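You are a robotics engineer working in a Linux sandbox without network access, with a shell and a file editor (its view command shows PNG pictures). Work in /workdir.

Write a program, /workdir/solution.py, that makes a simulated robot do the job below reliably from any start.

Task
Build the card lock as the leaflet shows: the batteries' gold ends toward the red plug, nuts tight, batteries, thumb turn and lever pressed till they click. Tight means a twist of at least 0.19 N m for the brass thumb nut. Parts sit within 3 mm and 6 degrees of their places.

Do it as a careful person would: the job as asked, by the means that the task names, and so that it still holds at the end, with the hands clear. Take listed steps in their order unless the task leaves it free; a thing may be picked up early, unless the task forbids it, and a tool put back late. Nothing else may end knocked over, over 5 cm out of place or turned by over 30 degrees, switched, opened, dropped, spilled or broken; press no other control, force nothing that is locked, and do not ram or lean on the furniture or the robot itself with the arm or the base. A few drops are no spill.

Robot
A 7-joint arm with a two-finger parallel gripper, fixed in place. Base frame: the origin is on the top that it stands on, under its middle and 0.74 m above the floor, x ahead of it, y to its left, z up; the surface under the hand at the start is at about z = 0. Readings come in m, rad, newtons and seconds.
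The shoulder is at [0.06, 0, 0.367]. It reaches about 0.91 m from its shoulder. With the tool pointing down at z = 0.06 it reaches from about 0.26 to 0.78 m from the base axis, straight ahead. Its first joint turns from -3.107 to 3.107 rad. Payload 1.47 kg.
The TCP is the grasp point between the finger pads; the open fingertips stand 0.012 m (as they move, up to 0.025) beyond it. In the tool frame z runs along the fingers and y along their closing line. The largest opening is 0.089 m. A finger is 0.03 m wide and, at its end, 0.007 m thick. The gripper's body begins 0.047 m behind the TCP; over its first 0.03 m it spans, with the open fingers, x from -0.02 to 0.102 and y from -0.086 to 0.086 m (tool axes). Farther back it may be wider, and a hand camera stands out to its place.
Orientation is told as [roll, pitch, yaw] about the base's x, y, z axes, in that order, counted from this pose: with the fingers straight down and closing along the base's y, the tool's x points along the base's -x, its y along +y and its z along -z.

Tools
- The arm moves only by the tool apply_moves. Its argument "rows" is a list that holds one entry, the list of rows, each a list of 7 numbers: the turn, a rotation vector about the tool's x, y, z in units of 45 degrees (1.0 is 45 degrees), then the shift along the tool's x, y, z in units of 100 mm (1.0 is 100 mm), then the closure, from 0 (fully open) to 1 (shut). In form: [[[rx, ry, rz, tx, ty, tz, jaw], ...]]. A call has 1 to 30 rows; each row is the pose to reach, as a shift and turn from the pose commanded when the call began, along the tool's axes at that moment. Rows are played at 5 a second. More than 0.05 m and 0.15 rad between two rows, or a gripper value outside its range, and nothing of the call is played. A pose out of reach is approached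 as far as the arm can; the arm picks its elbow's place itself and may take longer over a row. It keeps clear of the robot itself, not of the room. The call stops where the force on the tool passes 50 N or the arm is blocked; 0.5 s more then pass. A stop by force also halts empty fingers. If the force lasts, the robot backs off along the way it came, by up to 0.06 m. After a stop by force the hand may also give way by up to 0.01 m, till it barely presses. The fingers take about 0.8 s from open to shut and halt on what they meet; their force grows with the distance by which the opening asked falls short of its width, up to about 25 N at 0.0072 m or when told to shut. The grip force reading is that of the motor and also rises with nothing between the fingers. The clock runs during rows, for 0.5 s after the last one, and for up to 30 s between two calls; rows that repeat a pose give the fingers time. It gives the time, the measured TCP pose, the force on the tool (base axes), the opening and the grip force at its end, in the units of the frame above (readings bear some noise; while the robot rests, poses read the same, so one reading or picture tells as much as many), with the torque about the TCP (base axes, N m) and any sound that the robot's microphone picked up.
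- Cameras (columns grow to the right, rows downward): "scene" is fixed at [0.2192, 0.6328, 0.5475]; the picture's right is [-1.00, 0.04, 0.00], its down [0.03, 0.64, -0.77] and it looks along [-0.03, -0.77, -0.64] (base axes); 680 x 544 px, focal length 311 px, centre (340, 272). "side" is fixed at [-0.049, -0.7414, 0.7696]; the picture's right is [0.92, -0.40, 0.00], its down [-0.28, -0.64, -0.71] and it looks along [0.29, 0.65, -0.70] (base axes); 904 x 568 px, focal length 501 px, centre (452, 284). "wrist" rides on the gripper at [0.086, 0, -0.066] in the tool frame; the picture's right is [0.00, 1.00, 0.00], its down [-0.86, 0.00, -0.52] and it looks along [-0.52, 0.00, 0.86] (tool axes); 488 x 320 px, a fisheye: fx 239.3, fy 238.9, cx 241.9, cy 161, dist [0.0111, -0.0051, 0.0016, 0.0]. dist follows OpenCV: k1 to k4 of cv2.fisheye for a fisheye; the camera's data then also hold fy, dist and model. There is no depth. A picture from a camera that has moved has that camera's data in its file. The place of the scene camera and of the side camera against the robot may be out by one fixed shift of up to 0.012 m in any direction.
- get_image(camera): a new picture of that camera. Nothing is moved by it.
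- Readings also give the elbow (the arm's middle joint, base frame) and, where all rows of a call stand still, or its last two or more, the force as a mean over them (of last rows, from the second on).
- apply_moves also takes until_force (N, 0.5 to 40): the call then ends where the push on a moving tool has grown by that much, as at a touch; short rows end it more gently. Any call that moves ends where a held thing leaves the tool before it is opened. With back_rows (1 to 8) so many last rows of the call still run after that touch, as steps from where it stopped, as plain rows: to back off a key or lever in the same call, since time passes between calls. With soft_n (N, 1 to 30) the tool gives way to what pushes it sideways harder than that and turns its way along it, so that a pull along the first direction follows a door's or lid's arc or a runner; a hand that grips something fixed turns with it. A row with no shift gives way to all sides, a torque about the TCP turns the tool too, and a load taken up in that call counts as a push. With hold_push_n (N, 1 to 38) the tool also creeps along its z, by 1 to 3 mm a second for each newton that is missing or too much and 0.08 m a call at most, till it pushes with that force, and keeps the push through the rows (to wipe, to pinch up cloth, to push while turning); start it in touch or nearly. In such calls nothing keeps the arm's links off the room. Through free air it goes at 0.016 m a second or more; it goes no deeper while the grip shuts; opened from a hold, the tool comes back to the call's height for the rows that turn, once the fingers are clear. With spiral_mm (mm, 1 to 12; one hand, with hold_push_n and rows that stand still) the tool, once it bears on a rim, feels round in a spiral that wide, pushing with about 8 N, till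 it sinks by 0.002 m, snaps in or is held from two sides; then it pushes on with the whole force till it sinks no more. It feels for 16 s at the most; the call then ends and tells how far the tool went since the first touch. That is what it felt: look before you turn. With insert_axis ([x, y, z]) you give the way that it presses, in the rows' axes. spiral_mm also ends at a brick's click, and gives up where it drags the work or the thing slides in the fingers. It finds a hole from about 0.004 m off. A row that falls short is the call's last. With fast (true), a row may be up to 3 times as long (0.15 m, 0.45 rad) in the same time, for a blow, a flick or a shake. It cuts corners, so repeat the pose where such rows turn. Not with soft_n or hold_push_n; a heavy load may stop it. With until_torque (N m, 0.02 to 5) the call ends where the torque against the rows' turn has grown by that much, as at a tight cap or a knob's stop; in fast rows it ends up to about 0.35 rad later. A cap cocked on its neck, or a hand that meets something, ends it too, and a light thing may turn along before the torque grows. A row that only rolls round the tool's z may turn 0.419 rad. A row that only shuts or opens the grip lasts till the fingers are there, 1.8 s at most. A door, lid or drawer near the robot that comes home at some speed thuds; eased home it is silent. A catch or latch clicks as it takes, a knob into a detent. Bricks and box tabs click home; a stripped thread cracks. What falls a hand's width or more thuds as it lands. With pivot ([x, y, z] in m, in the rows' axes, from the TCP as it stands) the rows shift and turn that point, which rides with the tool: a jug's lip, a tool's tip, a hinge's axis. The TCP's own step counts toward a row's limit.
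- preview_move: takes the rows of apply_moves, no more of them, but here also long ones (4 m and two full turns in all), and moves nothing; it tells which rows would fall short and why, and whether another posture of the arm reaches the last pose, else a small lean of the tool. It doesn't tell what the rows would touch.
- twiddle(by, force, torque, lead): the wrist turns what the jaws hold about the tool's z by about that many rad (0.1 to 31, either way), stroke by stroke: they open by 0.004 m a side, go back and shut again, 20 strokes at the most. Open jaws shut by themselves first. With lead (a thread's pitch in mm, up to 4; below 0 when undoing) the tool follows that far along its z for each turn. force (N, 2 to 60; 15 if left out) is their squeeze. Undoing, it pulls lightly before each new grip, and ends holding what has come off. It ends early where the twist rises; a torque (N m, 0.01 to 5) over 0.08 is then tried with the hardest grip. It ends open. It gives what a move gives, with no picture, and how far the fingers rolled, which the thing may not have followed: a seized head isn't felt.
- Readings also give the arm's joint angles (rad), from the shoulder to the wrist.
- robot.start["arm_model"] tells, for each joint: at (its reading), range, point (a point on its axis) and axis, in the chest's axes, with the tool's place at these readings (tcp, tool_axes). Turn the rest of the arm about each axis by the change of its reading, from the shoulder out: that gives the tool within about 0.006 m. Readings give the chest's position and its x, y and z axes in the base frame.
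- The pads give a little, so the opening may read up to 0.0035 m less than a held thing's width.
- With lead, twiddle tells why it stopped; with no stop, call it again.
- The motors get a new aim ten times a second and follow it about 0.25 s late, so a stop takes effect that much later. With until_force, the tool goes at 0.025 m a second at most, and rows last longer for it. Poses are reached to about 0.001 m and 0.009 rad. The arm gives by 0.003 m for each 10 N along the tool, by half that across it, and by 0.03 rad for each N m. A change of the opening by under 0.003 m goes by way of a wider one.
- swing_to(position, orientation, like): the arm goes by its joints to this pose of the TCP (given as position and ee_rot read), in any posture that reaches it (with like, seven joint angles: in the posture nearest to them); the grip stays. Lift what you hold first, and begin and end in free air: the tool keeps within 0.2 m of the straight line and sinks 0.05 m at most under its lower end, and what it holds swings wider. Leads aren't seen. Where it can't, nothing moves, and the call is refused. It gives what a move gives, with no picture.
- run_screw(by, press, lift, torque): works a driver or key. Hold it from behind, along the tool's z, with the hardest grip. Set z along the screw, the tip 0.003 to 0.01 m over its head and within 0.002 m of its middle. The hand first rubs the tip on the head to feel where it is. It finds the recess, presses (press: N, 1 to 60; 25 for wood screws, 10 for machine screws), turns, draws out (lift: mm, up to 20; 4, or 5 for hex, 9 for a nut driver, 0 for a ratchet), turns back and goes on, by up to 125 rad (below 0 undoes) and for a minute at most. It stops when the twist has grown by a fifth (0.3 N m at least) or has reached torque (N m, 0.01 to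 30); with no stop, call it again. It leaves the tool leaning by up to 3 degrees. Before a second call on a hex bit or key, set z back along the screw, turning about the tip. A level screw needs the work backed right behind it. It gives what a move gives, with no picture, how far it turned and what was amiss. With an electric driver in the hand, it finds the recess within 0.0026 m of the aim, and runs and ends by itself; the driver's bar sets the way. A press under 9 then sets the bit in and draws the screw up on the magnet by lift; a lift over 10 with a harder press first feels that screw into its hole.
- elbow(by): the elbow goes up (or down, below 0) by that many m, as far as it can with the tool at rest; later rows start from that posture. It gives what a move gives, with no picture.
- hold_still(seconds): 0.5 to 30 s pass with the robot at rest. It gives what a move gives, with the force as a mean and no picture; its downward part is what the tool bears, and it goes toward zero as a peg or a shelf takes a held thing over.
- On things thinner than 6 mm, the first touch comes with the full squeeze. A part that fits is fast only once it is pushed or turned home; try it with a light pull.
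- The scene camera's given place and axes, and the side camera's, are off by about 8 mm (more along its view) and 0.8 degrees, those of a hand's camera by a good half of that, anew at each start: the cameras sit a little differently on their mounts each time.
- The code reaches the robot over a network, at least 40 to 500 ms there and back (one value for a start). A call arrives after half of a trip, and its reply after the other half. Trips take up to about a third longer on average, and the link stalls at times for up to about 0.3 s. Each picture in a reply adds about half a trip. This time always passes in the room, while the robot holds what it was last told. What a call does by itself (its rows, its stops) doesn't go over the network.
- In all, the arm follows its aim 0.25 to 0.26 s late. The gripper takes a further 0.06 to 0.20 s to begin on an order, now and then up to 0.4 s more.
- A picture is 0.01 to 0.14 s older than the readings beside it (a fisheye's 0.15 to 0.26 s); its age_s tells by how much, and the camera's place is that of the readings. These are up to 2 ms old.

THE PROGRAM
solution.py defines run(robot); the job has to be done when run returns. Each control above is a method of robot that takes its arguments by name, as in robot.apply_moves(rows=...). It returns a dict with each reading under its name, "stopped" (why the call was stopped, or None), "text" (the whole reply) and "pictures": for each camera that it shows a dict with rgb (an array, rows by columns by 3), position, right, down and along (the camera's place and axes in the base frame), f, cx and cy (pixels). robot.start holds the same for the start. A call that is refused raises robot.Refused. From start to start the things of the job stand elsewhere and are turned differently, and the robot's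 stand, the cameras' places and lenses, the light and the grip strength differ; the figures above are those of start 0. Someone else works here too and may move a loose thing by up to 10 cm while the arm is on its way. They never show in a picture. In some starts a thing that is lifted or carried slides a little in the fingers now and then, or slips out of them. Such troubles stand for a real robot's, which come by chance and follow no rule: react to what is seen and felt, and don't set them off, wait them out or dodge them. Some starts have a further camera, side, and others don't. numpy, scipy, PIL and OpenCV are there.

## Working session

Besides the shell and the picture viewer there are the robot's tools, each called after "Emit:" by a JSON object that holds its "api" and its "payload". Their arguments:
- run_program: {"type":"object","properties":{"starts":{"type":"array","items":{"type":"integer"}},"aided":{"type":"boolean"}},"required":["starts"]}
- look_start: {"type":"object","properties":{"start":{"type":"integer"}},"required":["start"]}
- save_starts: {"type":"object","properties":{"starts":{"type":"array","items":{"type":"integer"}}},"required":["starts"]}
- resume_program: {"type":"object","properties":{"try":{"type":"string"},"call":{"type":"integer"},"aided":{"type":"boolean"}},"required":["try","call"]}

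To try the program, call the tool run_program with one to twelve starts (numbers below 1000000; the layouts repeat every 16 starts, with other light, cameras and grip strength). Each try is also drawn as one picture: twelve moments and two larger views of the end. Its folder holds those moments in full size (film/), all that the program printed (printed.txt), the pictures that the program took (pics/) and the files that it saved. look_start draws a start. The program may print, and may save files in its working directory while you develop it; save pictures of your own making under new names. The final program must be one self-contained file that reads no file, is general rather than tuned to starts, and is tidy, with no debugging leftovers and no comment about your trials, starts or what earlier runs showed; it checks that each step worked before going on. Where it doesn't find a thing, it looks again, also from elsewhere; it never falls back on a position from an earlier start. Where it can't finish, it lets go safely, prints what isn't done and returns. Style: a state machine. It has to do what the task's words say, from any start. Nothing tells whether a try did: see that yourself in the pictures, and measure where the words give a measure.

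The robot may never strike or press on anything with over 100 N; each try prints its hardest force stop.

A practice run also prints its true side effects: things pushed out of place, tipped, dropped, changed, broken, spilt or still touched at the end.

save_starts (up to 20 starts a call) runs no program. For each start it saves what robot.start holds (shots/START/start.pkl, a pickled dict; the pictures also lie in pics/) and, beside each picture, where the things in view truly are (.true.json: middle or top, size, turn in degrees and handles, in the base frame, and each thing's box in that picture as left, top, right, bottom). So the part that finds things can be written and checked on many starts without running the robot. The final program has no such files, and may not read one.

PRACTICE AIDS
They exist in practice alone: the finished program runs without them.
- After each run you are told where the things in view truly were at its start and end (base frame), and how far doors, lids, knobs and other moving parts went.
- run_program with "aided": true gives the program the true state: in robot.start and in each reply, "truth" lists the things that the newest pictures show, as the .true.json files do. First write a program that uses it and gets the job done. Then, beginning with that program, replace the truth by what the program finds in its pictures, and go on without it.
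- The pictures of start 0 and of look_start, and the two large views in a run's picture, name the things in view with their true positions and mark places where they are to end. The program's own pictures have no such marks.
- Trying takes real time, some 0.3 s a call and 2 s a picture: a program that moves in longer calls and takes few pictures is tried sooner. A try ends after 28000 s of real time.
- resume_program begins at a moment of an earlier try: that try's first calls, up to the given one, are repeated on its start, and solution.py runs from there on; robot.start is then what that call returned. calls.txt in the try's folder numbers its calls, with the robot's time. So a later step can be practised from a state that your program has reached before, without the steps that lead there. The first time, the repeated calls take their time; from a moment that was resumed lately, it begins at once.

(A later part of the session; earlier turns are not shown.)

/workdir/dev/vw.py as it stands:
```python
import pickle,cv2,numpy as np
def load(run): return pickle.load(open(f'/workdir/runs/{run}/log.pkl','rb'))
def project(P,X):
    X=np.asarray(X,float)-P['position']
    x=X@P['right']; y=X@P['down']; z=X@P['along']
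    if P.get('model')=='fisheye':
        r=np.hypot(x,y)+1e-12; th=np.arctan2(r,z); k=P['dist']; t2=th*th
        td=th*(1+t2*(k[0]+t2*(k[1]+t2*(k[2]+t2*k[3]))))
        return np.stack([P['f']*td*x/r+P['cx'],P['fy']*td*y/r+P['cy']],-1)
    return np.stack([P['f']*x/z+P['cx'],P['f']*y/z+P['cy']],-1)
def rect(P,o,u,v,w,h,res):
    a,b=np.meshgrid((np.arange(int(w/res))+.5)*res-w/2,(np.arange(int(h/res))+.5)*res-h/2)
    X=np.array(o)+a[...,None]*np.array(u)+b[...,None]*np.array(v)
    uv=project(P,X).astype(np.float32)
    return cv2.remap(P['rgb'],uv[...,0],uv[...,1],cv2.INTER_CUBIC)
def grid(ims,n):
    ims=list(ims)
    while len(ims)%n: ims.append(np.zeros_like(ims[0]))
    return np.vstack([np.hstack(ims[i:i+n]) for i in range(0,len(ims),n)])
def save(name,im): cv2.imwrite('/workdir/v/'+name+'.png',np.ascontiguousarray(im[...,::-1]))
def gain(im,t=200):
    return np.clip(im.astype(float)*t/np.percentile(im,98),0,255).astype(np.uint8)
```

```bash
cd /workdir; head -36 runs/006_start16/printed.txt | sed 's/array//g' | cut -c1-200; cd dev; python3 -c "
from vw import *
from scipy.spatial.transform import Rotation as Rot
R0=np.diag([-1.,1.,-1.])
L=load('006_start16')
for P in L[:25:2]:
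    R=Rot.from_euler('xyz',P['ee_rot']).as_matrix()@R0
    C=np.array([P['right'],P['down'],P['along']]).T
    print(np.round(R.T@(P['position']-np.array(P['tcp']))*1000,2),np.round(R.T@C[:,0],4),np.round(R.T@C[:,2],4))
save('a',grid([gain(P['rgb'],220) for P in L[:16]],4))
"
```

```text
base (([ 0.6,  1.1, -0.4]), ([ 0.,  0., -0.])) [-0.707, -0.237, -0.033, 3.063, -0.024, 0.318, -0.716] [-0.6  0.2 -0.2] 
base (([-0.1,  0.3,  0.1]), ([ 2.,  2., -0.])) [-0.543, -0.122, -0.016, 2.845, -0.003, 0.421, -0.555] [-0.1 -0.1 -0.1] 
base (([-0.3, -2. ,  0.6]), ([-3., -2.,  0.])) [-0.428, -0.178, 0.014, 3.004, 0.002, 0.314, 1.157] [-0.5  0.1 -0.3] 
base (([-0.2, -0.5,  0.8]), ([2., 2., 2.])) [-0.714, 0.002, -0.089, 2.641, 0.307, 0.744, 0.513] [-0.1  0.2  0.2] 
base (([-0.2,  0.5, -0.1]), ([ 2., -0., -2.])) [-0.658, 0.014, -0.091, 2.784, 0.007, 0.347, -2.323] [-0.5 -0.4 -0.3] 
base (([-0.5, -0.2,  0.3]), ([-2.,  2., -3.])) [-0.499, -0.295, 0.091, 3.014, -0.714, 0.387, -1.318] [0.8 0.  0.6] 
base (([-0.5, -0.7,  0.1]), ([ 2., -2.,  2.])) [-0.035, -0.476, -0.771, 3.157, -0.792, 0.463, -0.012] [-0.1 -0.6  0. ] 
base (([-1.9,  0.9,  0.7]), ([-4.,  2., -4.])) [-0.326, -0.234, -0.012, 2.955, -0.014, 0.421, -0.321] [ 0.1 -0.1 -0.1] 
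base (([-1.3,  0.6, -0.3]), ([-0., -2., -4.])) [-0.161, -0.248, 0.038, 3.074, 0.028, 0.314, 1.422] [-0.5 -0.2 -0.2] 
base (([-1.5,  1.5,  0.4]), ([ 0.,  2., -1.])) [-0.597, -0.143, -0.03, 2.815, 0.38, 0.686, 0.623] [ 0.2 -0.3 -0.1] 
base (([-1.5,  0.4,  1.2]), ([ 6.,  2., -2.])) [-0.511, -0.115, -0.058, 2.932, -0.012, 0.33, -2.128] [-0.2  0.6 -0.5] 
base (([-0.5,  0.9, -0.4]), ([-2.,  0., -0.])) [-0.134, -0.351, 0.054, 3.042, -0.616, 0.504, -1.105] [0.7 0.1 0.6] 
base (([-0.8, -0.7, -0.7]), ([-2.,  2.,  0.])) [0.665, -1.431, -1.55, 3.154, -1.552, 1.433, 0.677] [0.1 0.  0.2] 
base (([-0.8,  0.1, -0. ]), ([-2., -2., -2.])) [-0.073, -0.283, -0.003, 3.002, -0.007, 0.421, -0.07] [-0.   0.4 -0. ] 
base (([-1. , -0.6, -0.4]), ([-3., -2.,  0.])) [0.129, -0.243, 0.044, 3.068, 0.021, 0.316, 1.723] [-0.2  0.3  0.1] 
base (([ 0.4,  0.3, -1. ]), ([-2.,  3., -1.])) [-0.367, -0.257, -0.026, 2.939, 0.468, 0.63, 0.778] [ 0.3 -0.6  0.5] 
base (([ 0.3, -0.4, -0. ]), ([3., 0., 2.])) [-0.298, -0.202, -0.03, 3.03, -0.01, 0.316, -1.89] [-0.5  0.4 -0.5] 
base (([0.2, 1. , 0.5]), ([ 0.,  0., -0.])) [0.204, -0.316, 0.033, 2.993, -0.515, 0.599, -0.888] [ 0.5 -0.1  0.2] 
base (([-1.1,  0.1,  0.6]), ([-1., -0.,  2.])) [1.255, -0.951, -1.363, 3.107, -1.34, 0.96, 1.213] [-0.  -0.1  0.1] 
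base (([-1.2, -0.1,  0.9]), ([ 2., -2., -2.])) [0.312, -0.246, -0.01, 2.965, -0.003, 0.421, 0.307] [-0.1  0.1  0. ] 
base (([-0.8, -1.2, -0.3]), ([-0.,  2.,  0.])) [0.508, -0.126, 0.023, 2.951, 0.014, 0.316, 2.089] [ 0.5 -0.   0.3] 
base (([ 1.8,  0.9, -0. ]), ([-1.,  3.,  1.])) [0.086, -0.342, -0.042, 3.032, 0.602, 0.52, 1.08] [-0.5 -0.  -0.1] 
base (([-1.2, -0.6,  1.2]), ([ 2.,  5., -3.])) [0.119, -0.257, -0.037, 3.07, -0.023, 0.333, -1.464] [0.4 0.5 0. ] 
base (([-0.9, -0.7,  0.9]), ([-0.,  2.,  1.])) [0.576, -0.162, 0.023, 2.834, -0.391, 0.681, -0.646] [ 0.1  0.4 -0.1] 
swing (([-0.4,  0. ,  0. ]), ([2., 0., 0.]))
go (([ 0.7, -0.3,  0.4]), ([2., 0., 2.]))
 fix (([-0.4,  0.2,  0.4]), ([2., 0., 2.])) [-0.8, 0.2, -0.6]
 fix (([-0.5,  0.4, -0.9]), ([2., 0., 2.])) [0.6, -0.4, 0.2]
 fix (([-0.3,  0.3,  0.3]), ([-7.,  5., -7.])) [0.5, 0.4, 0.0]
 fix (([ 0.5, -0.4, -0.9]), ([2., 0., 1.])) [-0.5, -0.4, 0.6]
 fix (([-0.2,  0.3,  0.1]), ([2., 0., 1.])) [-0.4, -0.6, 0.1]
 down (([ 0.5, -0.3,  1.2]), ([-4., -7.,  2.])) [0.0, -0.2, 0.6]
 down (([ 0.5, -0.3,  1.4]), ([-4., -7.,  2.])) [0.8, -0.2, -0.2]
 down (([ 0.3, -0.3, -0. ]), ([-4., -7.,  2.])) [0.8, 0.3, -0.2]
 down (([0.2, 0.1, 0.8]), ([-4., -7.,  2.])) [-0.8, 0.3, 0.5]
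 down (([ 0.3, -0.3,  0.6]), ([-4., -7.,  2.])) [0.8, 0.1, 1.0]
[ 85.83  -0.8  -65.73] [1.4e-03 1.0e+00 7.0e-04] [-5.172e-01  1.000e-04  8.559e-01]
[ 85.97  -0.67 -65.97] [1.9e-03 1.0e+00 3.0e-04] [-5.163e-01  7.000e-04  8.564e-01]
[ 85.81   0.35 -65.8 ] [8.e-04 1.e+00 9.e-04] [-5.173e-01 -4.000e-04  8.558e-01]
[ 86.89  -0.56 -66.03] [ 1.e-04  1.e+00 -3.e-04] [-5.157e-01  3.000e-04  8.568e-01]
[ 85.87  -0.45 -65.67] [6.0e-04 1.0e+00 2.6e-03] [-0.5162 -0.0019  0.8564]
[ 86.19   0.45 -65.5 ] [6.0e-04 1.0e+00 1.1e-03] [-5.191e-01 -6.000e-04  8.548e-01]
[ 86.86  -0.32 -66.13] [ 5.e-04  1.e+00 -1.e-04] [-5.164e-01  5.000e-04  8.563e-01]
[ 86.03  -0.5  -66.03] [2.0e-04 1.0e+00 1.8e-03] [-0.5164 -0.0015  0.8564]
[ 86.17   0.51 -65.49] [1.5e-03 1.0e+00 3.0e-04] [-5.190e-01  6.000e-04  8.547e-01]
[ 87.02  -0.62 -65.86] [1.7e-03 1.0e+00 1.0e-04] [-0.5158  0.0009  0.8568]
[ 85.73  -0.87 -65.83] [8.e-04 1.e+00 4.e-04] [-0.5174  0.      0.8558]
[ 85.98   0.42 -65.64] [1.1e-03 1.0e+00 1.0e-04] [-5.180e-01  5.000e-04  8.554e-01]
[ 87.08  -0.55 -65.67] [ 7.e-04  1.e+00 -1.e-04] [-5.159e-01  5.000e-04  8.567e-01]
```

View /workdir/v/a.png

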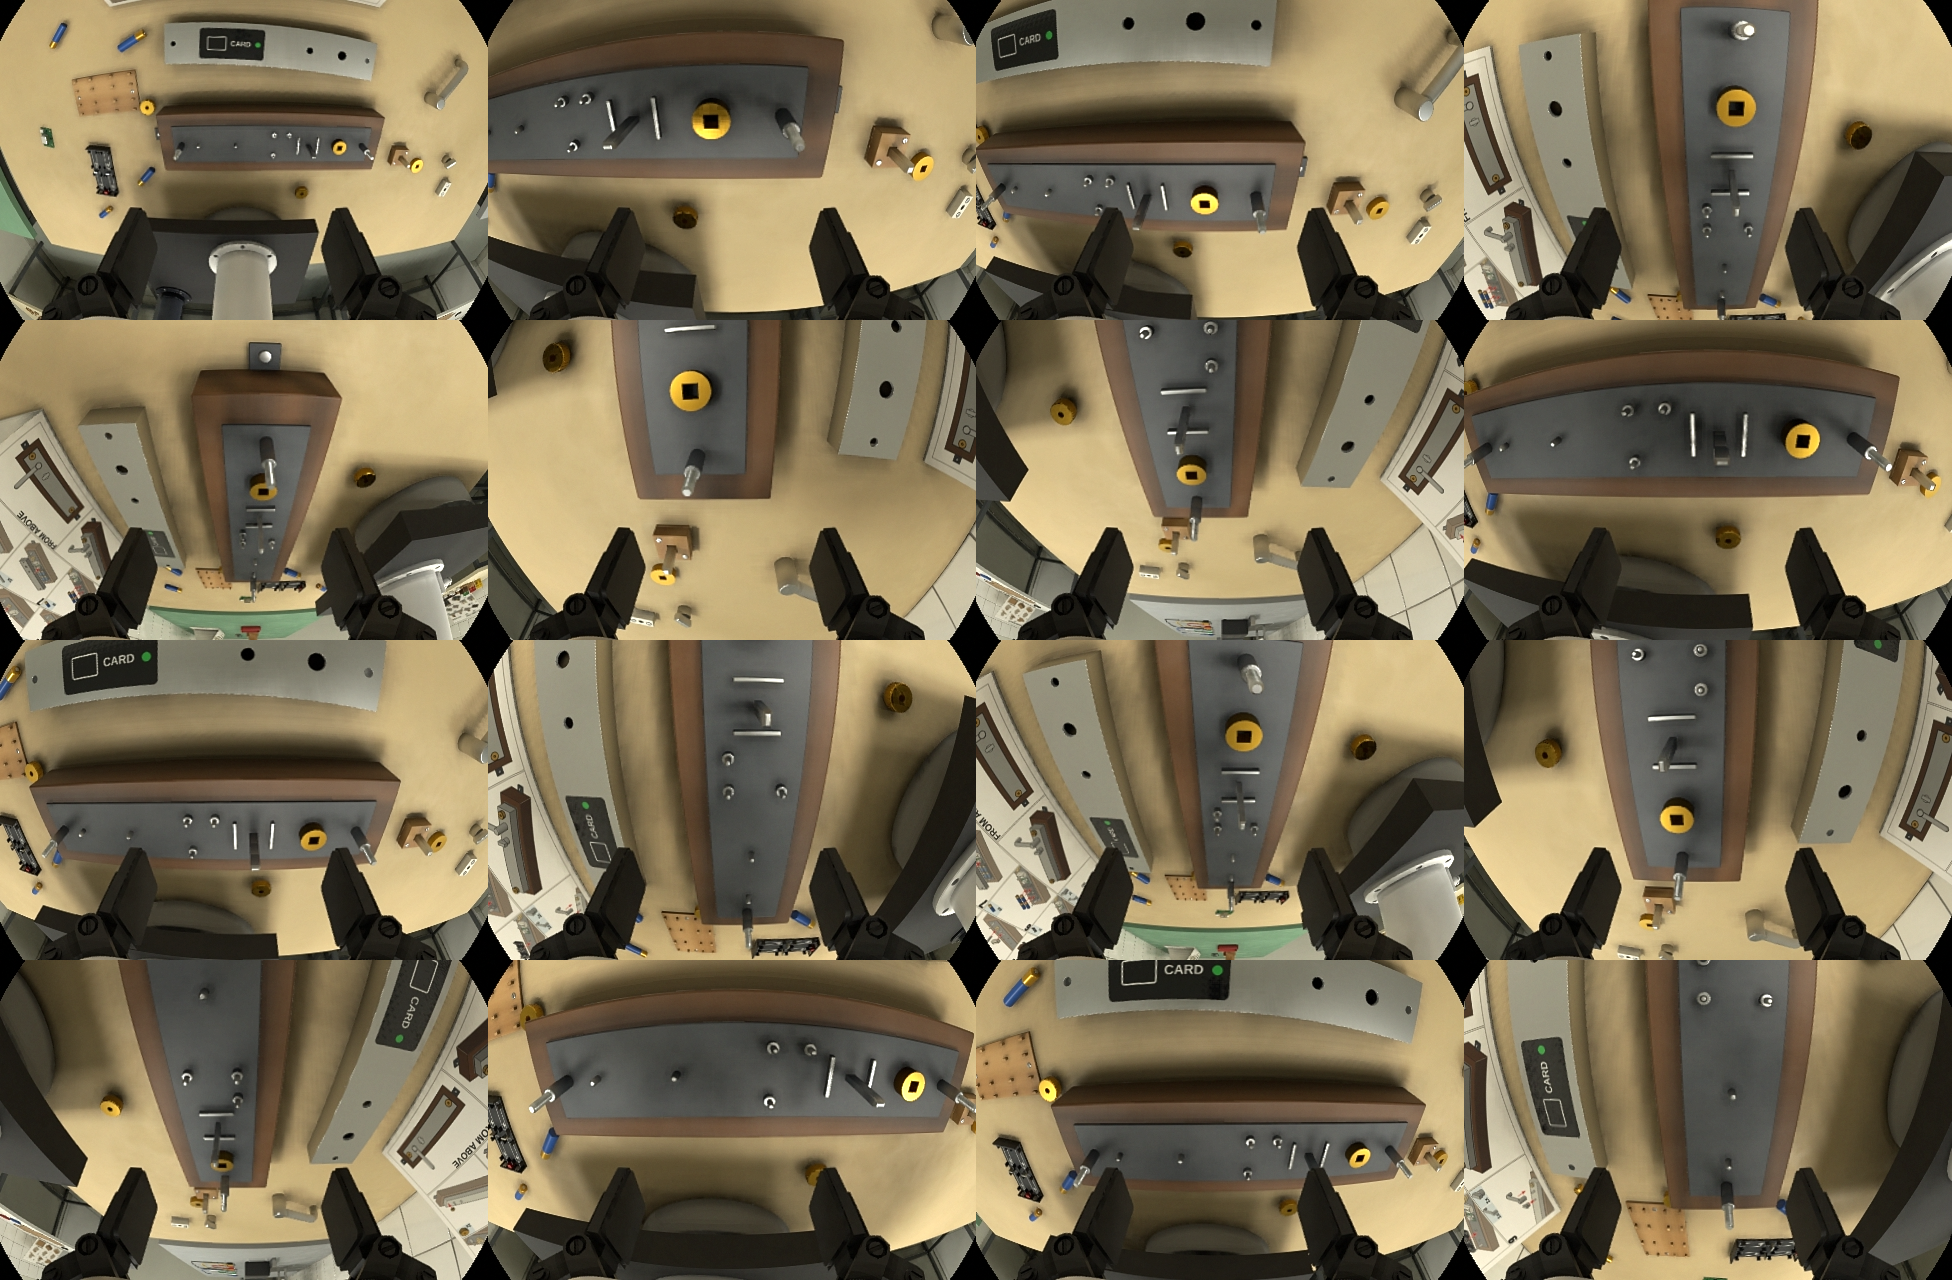

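```bash
cd /workdir/dev
python3 -c "
from vw import *
from scipy.spatial.transform import Rotation as Rot
R0=np.diag([-1.,1.,-1.])
for run in ['006_start16','004_start32','003_start0']:
  L=[P for P in load(run) if P.get('model')]
  A=[];b=[];A2=[];b2=[]
  for P in L:
    R=Rot.from_euler('xyz',P['ee_rot']).as_matrix()@R0
    A.append(np.c_[R,np.eye(3)]); b.append(P['position']-np.array(P['tcp'])-R@[0.086,0,-0.066])
  A=np.vstack(A);b=np.concatenate(b)*1000
  x=np.linalg.lstsq(A,b,rcond=1e-2)[0]; print(x.round(2),(b-A@x).reshape(-1,3).std(0).round(2))
L=load('006_start16')
# orthophotos
ims=[gain(rect(L[i],[0.295,-0.04,0.043],[0,-1,0],[-1,0,0],0.38,0.11,0.00022),230) for i in [7,13,19,9]]
for im in ims:
  for k in range(-18,19,2):
    x=int((k*0.01+0.19)/0.00022); cv2.line(im,(x,0),(x,12),(255,255,0),1); cv2.putText(im,str(k),(x-8,26),0,0.45,(255,255,0))
  for k in range(-4,5,1):
    y=int((k*0.01+0.055)/0.00022); cv2.line(im,(0,y),(12,y),(255,255,0),1); cv2.putText(im,str(-k),(14,y+4),0,0.45,(255,255,0))
save('a',grid(ims[:3],1))
"
```

```text
[ 0.45 -0.02  0.05 -0.51  0.59 -0.17] [0.12 0.18 0.16]
[ 0.45 -0.06  0.27 -1.02  0.07 -0.24] [0.16 0.22 0.14]
[ 0.23 -0.03  0.3   0.31 -0.03 -0.04] [0.18 0.31 0.13]
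```

View /workdir/v/a.png

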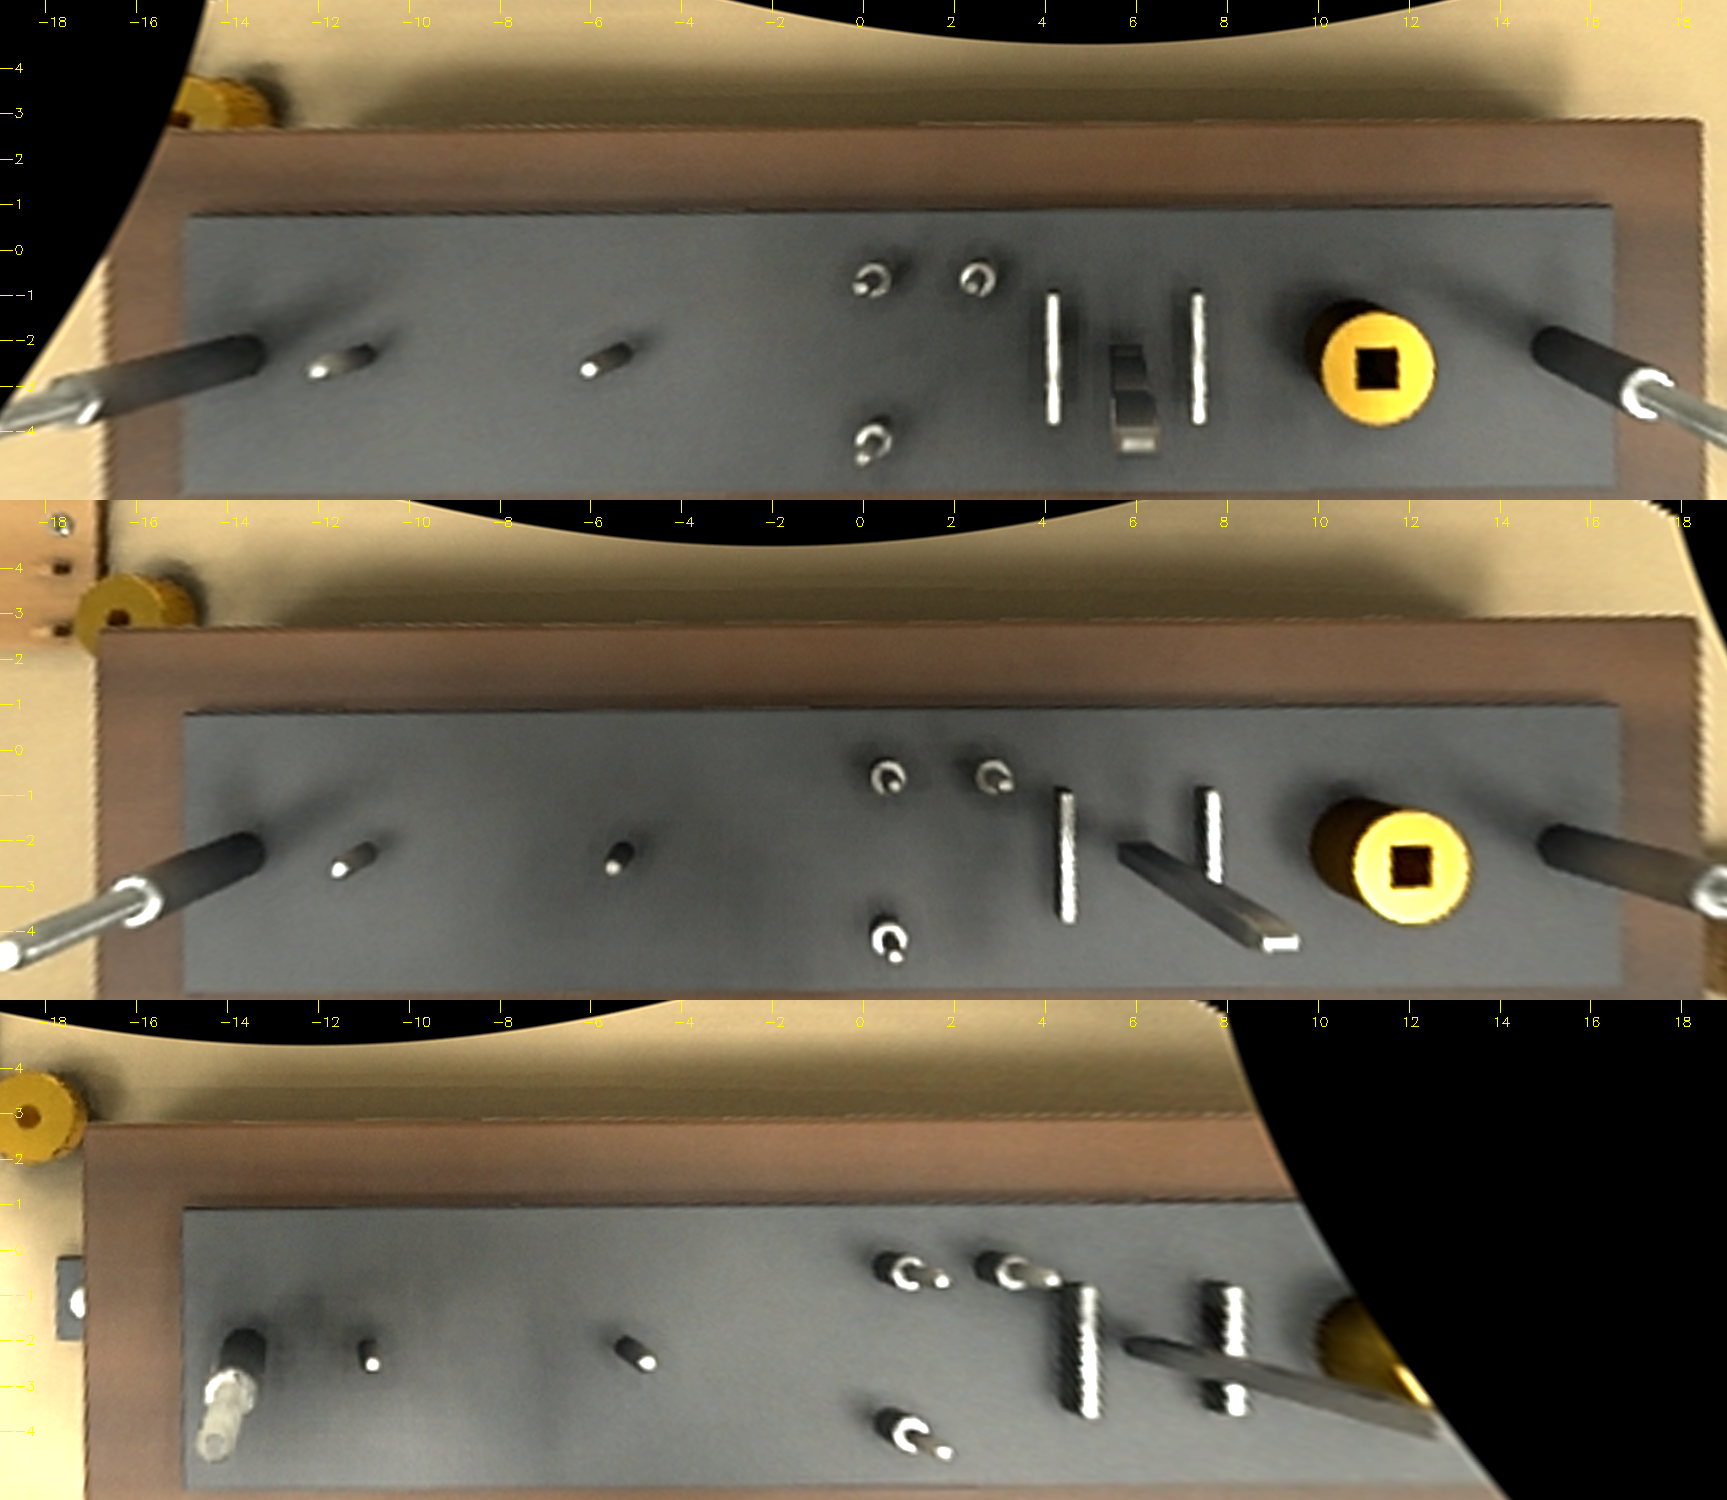

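```bash
cd /workdir/dev; cat > p0_head.py <<'EOF'
"""Builds the card lock: a state machine that finds, fetches, fits and checks each part in the leaflet's order."""
import itertools
import re

import cv2
import numpy as np
from scipy import ndimage
from scipy.spatial.transform import Rotation

MM = 1e-3
PI = np.pi
UP = np.array([0.0, 0.0, 1.0])


# ---------------------------------------------------------------- poses (4 x 4 matrices)

def pose(shift=(0, 0, 0), turn=(0, 0, 0)):
    """The pose with this origin and this rotation vector."""
    T = np.eye(4)
    T[:3, :3] = cv2.Rodrigues(np.array(turn, float))[0]
    T[:3, 3] = shift
    return T


def flat(x, y, z=0.0, yaw=0.0):
    return pose((x, y, z), (0, 0, yaw))


def inverse(T):
    out = np.eye(4)
    out[:3, :3] = T[:3, :3].T
    out[:3, 3] = -T[:3, :3].T @ T[:3, 3]
    return out


def carry(T, points):
    return np.asarray(points) @ T[:3, :3].T + T[:3, 3]


def shifted(T, by):
    out = T.copy()
    out[:3, 3] += by
    return out


def turn_of(T):
    return Rotation.from_matrix(T[:3, :3]).as_rotvec()


def yaw_of(T):
    return np.arctan2(T[1, 0], T[0, 0])


def wrap(angle, period=2 * PI):
    return (angle + period / 2) % period - period / 2


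def norm(vectors):
    return np.linalg.norm(vectors, axis=-1)


FINGERS_DOWN = np.diag([-1.0, 1.0, -1.0, 1.0])


def tool_pose(reading):
    T = np.eye(4)
    T[:3, :3] = Rotation.from_euler("xyz", reading["ee_rot"]).as_matrix()
    T[:3, 3] = reading["position"]
    return T @ FINGERS_DOWN


def angles_of(T):
    return Rotation.from_matrix((T @ FINGERS_DOWN)[:3, :3]).as_euler("xyz")
EOF
cat > fit0.py <<'EOF'
exec(open('/workdir/dev/p0_head.py').read())
from vw import *
from scipy.optimize import least_squares
MOUNT=np.eye(4); MOUNT[:3,:3]=np.array([[0,1,0],[-0.8559,0,-0.5171],[-0.5171,0,0.8559]]).T; MOUNT[:3,3]=[0.0863,0,-0.0659]
MOUNT[:3,:3]=Rotation.from_matrix(MOUNT[:3,:3]).as_matrix()
def proj(P,X):
    x,y,z=X[...,0],X[...,1],X[...,2]
    r=np.hypot(x,y)+1e-12; th=np.arctan2(r,z); k=P['dist']; t2=th*th
    td=th*(1+t2*(k[0]+t2*(k[1]+t2*(k[2]+t2*k[3]))))
    return np.stack([P['f']*td*x/r+P['cx']-.5,P['fy']*td*y/r+P['cy']-.5],-1)
def camT(P,src='tool'):
    if src=='tool': return tool_pose({'position':P['tcp'],'ee_rot':P['ee_rot']})@MOUNT
    T=np.eye(4); T[:3,:3]=Rotation.from_matrix(np.array([P['right'],P['down'],P['along']]).T).as_matrix(); T[:3,3]=P['position']; return T
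# prim: dict(kind box/cyl, c(x,y), h(hx,hy), z(z0,z1), solid, edges 't','s','b')
def samples(prims,eye,step=0.0015):
    I=[];U=[];Tg=[]
    for i,p in enumerate(prims):
        hx,hy=p['h']; z0,z1=p['z']
        for e in p['e']:
            if e in 'tb':
                w=1. if e=='t' else 0.
                if p['k']=='cyl':
                    n=max(10,int(2*PI*hx/step)); a=np.arange(n)*2*PI/n
                    u=np.c_[np.cos(a),np.sin(a),a*0+w]; t=np.c_[-np.sin(a),np.cos(a),a*0]
                else:
                    u=[];t=[]
                    for s in (-1,1):
                        n=min(25,max(1,int(2*hx/step)-1)); a=(np.arange(n)+1)/(n+1)*2-1; u+=[(x,s,w) for x in a]; t+=[(1,0,0)]*n
                        n=min(25,max(1,int(2*hy/step)-1)); a=(np.arange(n)+1)/(n+1)*2-1; u+=[(s,x,w) for x in a]; t+=[(0,1,0)]*n
            else:
                n=max(2,int((z1-z0)/step/1.5)); a=(np.arange(n)+1)/(n+1)
                d=eye[:2]-p['c']
                if p['k']=='cyl':
                    b=np.arctan2(d[1],d[0]); g=np.arccos(min(1,hx/np.hypot(*d)))
                    cs=[(np.cos(b+s*g),np.sin(b+s*g)) for s in (-1,1)]
                else: cs=[(x,y) for x in(-1,1) for y in (-1,1) if (x*d[0]>hx)!=(y*d[1]>hy)]
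                u=[(x,y,w) for x,y in cs for w in a]; t=[(0,0,1)]*len(u)
            if len(u): U.append(np.array(u,float));Tg.append(np.array(t,float));I+=[i]*len(u)
    return np.array(I),np.vstack(U),np.vstack(Tg)
def pts(prims,I,U):
    A=np.array([[*p['c'],p['z'][0],*p['h'],p['z'][1]-p['z'][0]] for p in prims])
    return A[I,:3]+U*A[I,3:]
def hidden(prims,X,eye,eps=0.0003):
    D=eye-X; hid=np.zeros(len(X),bool)
    for p in prims:
        if not p.get('solid',True): continue
        lo=np.array([p['c'][0]-p['h'][0],p['c'][1]-p['h'][1],p['z'][0]])+eps; hi=np.array([p['c'][0]+p['h'][0],p['c'][1]+p['h'][1],p['z'][1]])-eps
        with np.errstate(all='ignore'):
            a=(lo-X)/D;b=(hi-X)/D
        t0=np.minimum(a,b).max(1).clip(0); t1=np.maximum(a,b).min(1).clip(None,1)
        h=t0<t1
        if p['k']=='cyl':
            o=X[:,:2]-p['c']; t=np.clip(-(o*D[:,:2]).sum(1)/(D[:,:2]**2).sum(1),t0,t1)
            h&=norm(o+t[:,None]*D[:,:2])<p['h'][0]-eps
        hid|=h
    return hid
def prep(P):
    if 'F' not in P:
        P['F']=cv2.GaussianBlur(np.sqrt(P['rgb'].astype(np.float32)),(0,0),0.6)
        v,u=np.mgrid[:320,:488]; ok=(np.hypot(u-242,v-161)<240)&(u>3)&(v>3)&(u<484)&(v<316)
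        ok&=~((v>198)&(abs(u-242)>70)&(abs(u-242)<115+(v-200)*0.9))
        P['ok']=ok
def measure(P,uv,n,rng):
    prep(P); s=np.arange(-rng-1,rng+1.01,0.5); t=n[:,::-1]*[1,-1]
    prof=0
    for k in (-1,0,1):
        g=(uv[:,None]+s[None,:,None]*n[:,None]+k*t[:,None]).astype(np.float32)
        prof=prof+cv2.remap(P['F'],g[...,0],g[...,1],cv2.INTER_CUBIC)/3
    G=norm(prof[:,2:]-prof[:,:-2]); s=s[1:-1]
    pk=(G[:,1:-1]>=G[:,2:])&(G[:,1:-1]>G[:,:-2])
    S=G[:,1:-1]*pk*np.exp(-0.5*(s[1:-1]/(rng*0.7))**2)
    j=S.argmax(1)+1; i=np.arange(len(j)); a,b,c=G[i,j-1],G[i,j],G[i,j+1]
    d=s[j]+0.5*np.clip(0.5*(a-c)/np.minimum(a-2*b+c,-1e-6),-1,1)
    return d,np.clip(b/0.8,0,1)*(S.max(1)>0.15)
def observe(prims,T,P,C,rng):
    prep(P); M=inverse(C)@T; eye=inverse(M)[:3,3]
    I,U,Tg=samples(prims,eye); X=pts(prims,I,U)
    uv=proj(P,carry(M,X)); t=proj(P,carry(M,X+Tg*0.001))-uv; L=norm(t); n=t[:,::-1]*[1,-1]/(L[:,None]+1e-9)
    ij=np.round(uv).astype(int)
    ok=~hidden(prims,X,eye)&P['ok'][ij[:,1].clip(0,319),ij[:,0].clip(0,487)]&(L>0.4)
    if ok.sum()<3: return None
    d,w=measure(P,uv[ok],n[ok],rng)
    return I[ok],U[ok],uv[ok]+d[:,None]*n[ok],n[ok],w,uv[ok]
def bundle(prims,T,views,free=(),cal=np.zeros(6),fitcal=True,fitT=(0,1,5),rngs=(8,5,3,2,2),src='tool',quiet=False):
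    """free: list of (prim idx, key, comp(s))"""
    def unpack(x):
        import copy
        c=cal+x[:6]*0.001 if fitcal else cal; k=6
        d=np.zeros(6); d[list(fitT)]=x[k:k+len(fitT)]*0.001; k+=len(fitT)
        pr=[dict(p,c=list(p['c']),h=list(p['h']),z=list(p['z'])) for p in prims]
        for (i,key,comps),v in zip(free,x[k:]):
            for ii in np.atleast_1d(i):
                for cc in np.atleast_1d(comps): pr[ii][key][cc]+=v*0.001
        return c,T@pose(d[:3],d[3:]),pr
    Cs=[camT(P,src) for P in views]
    for rng in rngs:
        obs=[observe(prims,T,P,C@pose(cal[:3],cal[3:]),rng) for P,C in zip(views,Cs)]
        def res(x,raw=False):
            c,T2,pr=unpack(x); out=[]
            for P,C,o in zip(views,Cs,obs):
                if o is None: out.append(np.zeros(0)); continue
                uv=proj(P,carry(inverse(C@pose(c[:3],c[3:]))@T2,pts(pr,o[0],o[1])))
                out.append(((uv-o[2])*o[3]).sum(1)*np.sqrt(o[4]))
            return out if raw else np.r_[np.concatenate(out),x*0.02]
        r=least_squares(res,np.zeros(6+len(fitT)+len(free)),loss='cauchy',f_scale=rng/6,max_nfev=8)
        rr=res(r.x,True)
        cal,T,prims=unpack(r.x)
    if not quiet: print('cal',(cal*1000).round(2),'T',(T[:3,3]*1000).round(2),np.degrees(turn_of(T)).round(2),'mad',np.median(abs(np.concatenate(rr))).round(3))
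    return prims,T,cal,rr
def draw(prims,T,P,cal,z=3,src='tool',crop=None):
    o=observe(prims,T,P,camT(P,src)@pose(cal[:3],cal[3:]),2)
    im=gain(cv2.resize(P['rgb'],None,fx=z,fy=z,interpolation=cv2.INTER_CUBIC),230).copy()
    if o is None: return im if not crop else np.zeros((crop,crop,3),np.uint8)
    for u in o[5]: cv2.circle(im,tuple(np.round((u+.5)*z-.5).astype(int)),1,(255,0,0),-1)
    if crop:
        c=((o[5].min(0)+o[5].max(0))/2*z).astype(int); im=np.pad(im,((crop,crop),(crop,crop),(0,0)))[c[1]+crop//2:c[1]+crop//2+crop,c[0]+crop//2:c[0]+crop//2+crop]
    return im
def B(x,y,sx,sy,z0,z1,e='t',solid=True): return dict(k='box',c=[x*MM,y*MM],h=[sx*MM/2,sy*MM/2],z=[z0*MM,z1*MM],e=e,solid=solid)
def Cy(x,y,d,z0,z1,e='t',solid=True): return dict(k='cyl',c=[x*MM,y*MM],h=[d*MM/2,d*MM/2],z=[z0*MM,z1*MM],e=e,solid=solid)
def show(prims):
    for i,p in enumerate(prims): print(i,p['k'],np.round(np.array(p['c'])*1e3,2),np.round(np.array(p['h'])*2e3,2),np.round(np.array(p['z'])*1e3,2))
EOF
cat > t1.py <<'EOF'
from fit0 import *
L=load('006_start16')[1:25]
prims=[B(0,0,352,100,0,40,'t'),B(0,0,314,62,40,43,'t'),Cy(102,0,25,43,55),B(102,0,9,9,55,55,'t',False)]
T=flat(0.273,-0.048,0,np.radians(-89.6))
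free=[(0,'h',0),(0,'h',1),(0,'z',1),(1,'h',0),(1,'h',1),(1,'z',1),([2,3],'c',0),(2,'h',[0,1]),(3,'h',[0,1]),([2,3],'z',1)]
prims,T,cal,rr=bundle(prims,T,L,[],rngs=(10,10,8))
for src in ['tool','cam']:
    p,T2,c2,rr=bundle(prims,T,L,free,cal=cal,src=src,rngs=(8,5,3,2,2)); show(p)
    print([np.median(abs(r)).round(2) for r in rr])
pickle.dump((p,T2,c2),open('base16.pkl','wb'))
save('a',grid([draw(p,T2,L[i],c2,2,src) for i in (0,4,6,13)],2))
EOF
time python3 t1.py | sed 's/np.float64//g'
```

```text
cal [ 2.38  0.73 -1.5  21.36 -5.49  4.08] T [275.68 -49.5    0.  ] [  0.     0.   -89.99] mad 1.027
cal [ 2.9  -0.47 -2.36  6.54 -8.6   2.93] T [275.88 -50.08   0.  ] [  0.     0.   -89.98] mad 0.25
0 box [0. 0.] [358.6   98.06] [ 0.   42.82]
1 box [0. 0.] [312.67  60.69] [40.   45.87]
2 cyl [99.94  0.  ] [22.13 22.13] [43.   57.16]
3 box [99.94  0.  ] [8.19 8.19] [55.   57.16]
[(0.21), (0.18), (0.19), (0.3), (0.32), (0.22), (0.23), (0.19), (0.41), (0.42), (0.22), (0.28), (0.26), (0.12), (0.23), (0.42), (0.24), (0.23), (0.29), (0.24), (0.32), (0.31), (0.3), (0.29)]
cal [ 2.91 -0.82 -2.32  5.08 -9.04  3.99] T [275.42 -49.16   0.  ] [  0.     0.   -89.97] mad 0.224
0 box [0. 0.] [358.91  98.2 ] [ 0.   42.45]
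1 box [0. 0.] [313.02  60.73] [40.   45.45]
2 cyl [100.12   0.  ] [22.16 22.16] [43.   56.78]
3 box [100.12   0.  ] [8.2 8.2] [55.   56.78]
[(0.25), (0.15), (0.28), (0.21), (0.23), (0.15), (0.17), (0.11), (0.41), (0.24), (0.16), (0.22), (0.24), (0.14), (0.19), (0.36), (0.32), (0.28), (0.4), (0.15), (0.66), (0.34), (0.22), (0.35)]
real	0m3.327s
user	0m5.802s
sys	0m0.128s
```

View /workdir/v/a.png

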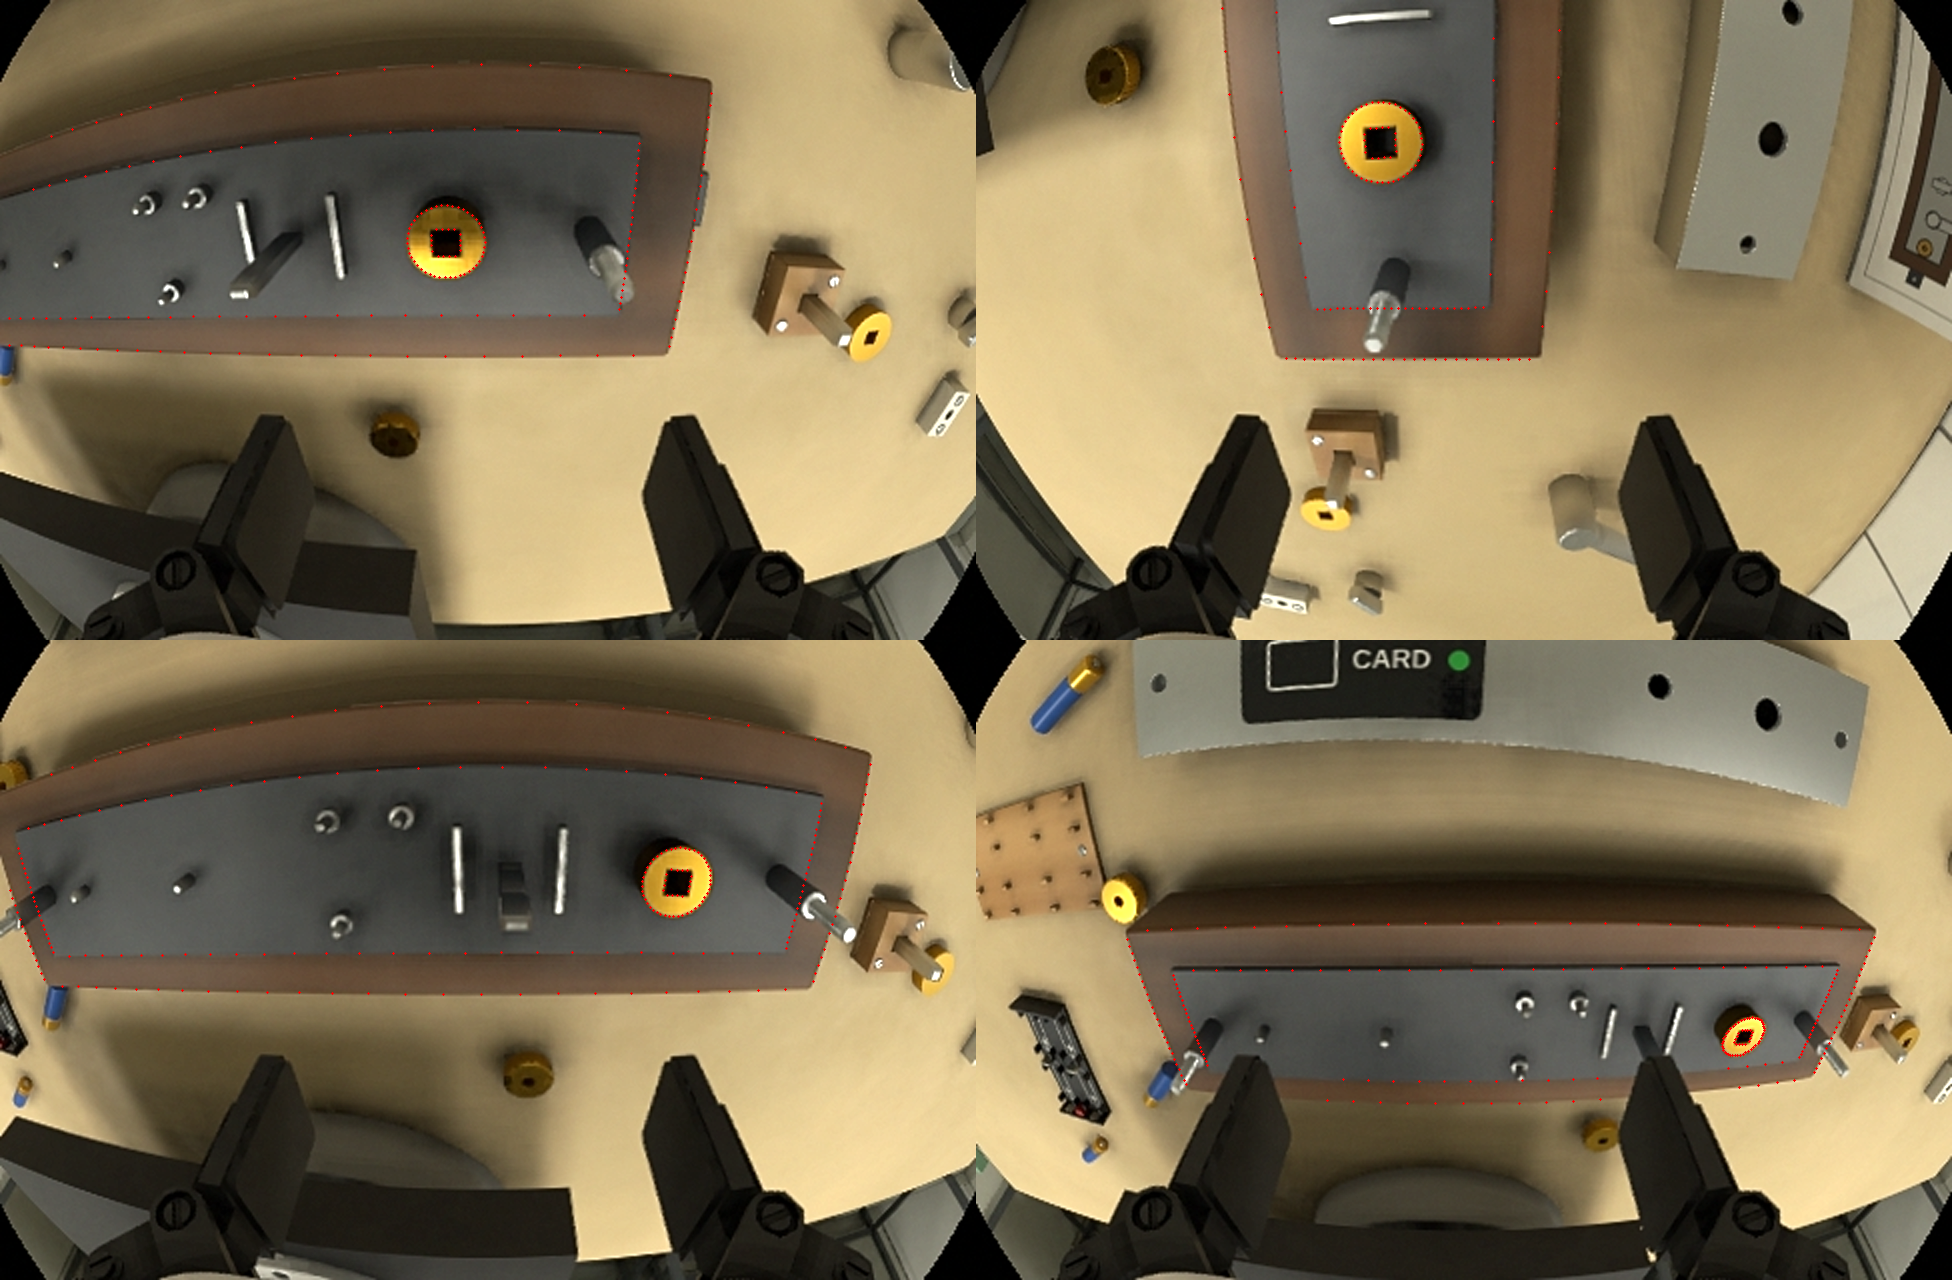

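```bash
cd /workdir/dev; cat > t2.py <<'EOF'
from fit0 import *
L=load('006_start16')[1:25]
prims=[B(0,0,360,100,0,44,''),B(0,0,312,60,44,46,'t'),Cy(100,0,22,46,57),B(100,0,8.5,8.5,57,57,'t',False)]
T=flat(0.276,-0.05,0,np.radians(-90))
free=[(1,'h',0),(1,'h',1),(1,'z',1),([2,3],'c',0),(2,'h',[0,1]),(3,'h',[0,1]),([2,3],'z',1)]
p,T,cal,rr=bundle(prims,T,L,free,cal=np.array([2.9,-.5,-2.4,6.5,-8.6,3])*1e-3,rngs=(3,2,2,2)); show(p)
pickle.dump((p,T,cal),open('base16.pkl','wb'))
def ortho(P,cal,T,o,u,v,w,h,res):
    a,b=np.meshgrid((np.arange(int(w/res))+.5)*res-w/2,(np.arange(int(h/res))+.5)*res-h/2)
    X=np.array(o)+a[...,None]*np.array(u)+b[...,None]*np.array(v)
    uv=proj(P,carry(inverse(camT(P)@pose(cal[:3],cal[3:]))@T,X)).astype(np.float32)
    prep(P)
    return cv2.remap(P['rgb'],uv[...,0],uv[...,1],cv2.INTER_CUBIC),cv2.remap(P['ok'].astype(np.uint8),uv[...,0],uv[...,1],cv2.INTER_NEAREST)>0
def ticks(im,res,o,step):
    h,w=im.shape[:2]; im=np.ascontiguousarray(im)
    for k in range(-200,200,step):
        x=int(w/2+(k-o[0])*1e-3/res); cv2.line(im,(x,0),(x,8),(255,0,0),1); cv2.putText(im,str(k),(x-10,20),0,0.4,(255,0,0))
        y=int(h/2-(k-o[1])*1e-3/res); cv2.line(im,(0,y),(8,y),(255,0,0),1); cv2.putText(im,str(k),(10,y+4),0,0.4,(255,0,0))
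    return im
if __name__=='__main__':
    ims=[]
    # vertical sections through centre line (v=0) and v=18
    for i,v,u0 in [(1,0,95),(7,0,95),(13,0,-95),(19,0,-95),(13,18,10),(7,18,10)]:
        im,ok=ortho(L[i],cal,T,[u0*1e-3,v*1e-3,0.072],[1,0,0],[0,0,-1],0.13,0.07,0.00015)
        ims.append(ticks(gain(im,250),0.00015,(u0,72),10))
    save('a',grid(ims,2))
EOF
time python3 t2.py | sed 's/np.float64//g'
```

```text
cal [ 2.82 -0.3  -2.26  7.87 -8.11  2.99] T [276.05 -50.13   0.  ] [ -0.    -0.   -90.03] mad 0.203
0 box [0. 0.] [360. 100.] [ 0. 44.]
1 box [0. 0.] [312.57  60.55] [44.   45.89]
2 cyl [99.87  0.  ] [22.12 22.12] [46.   57.08]
3 box [99.87  0.  ] [8.17 8.17] [57.   57.08]
real	0m1.293s
user	0m1.939s
sys	0m0.139s
```

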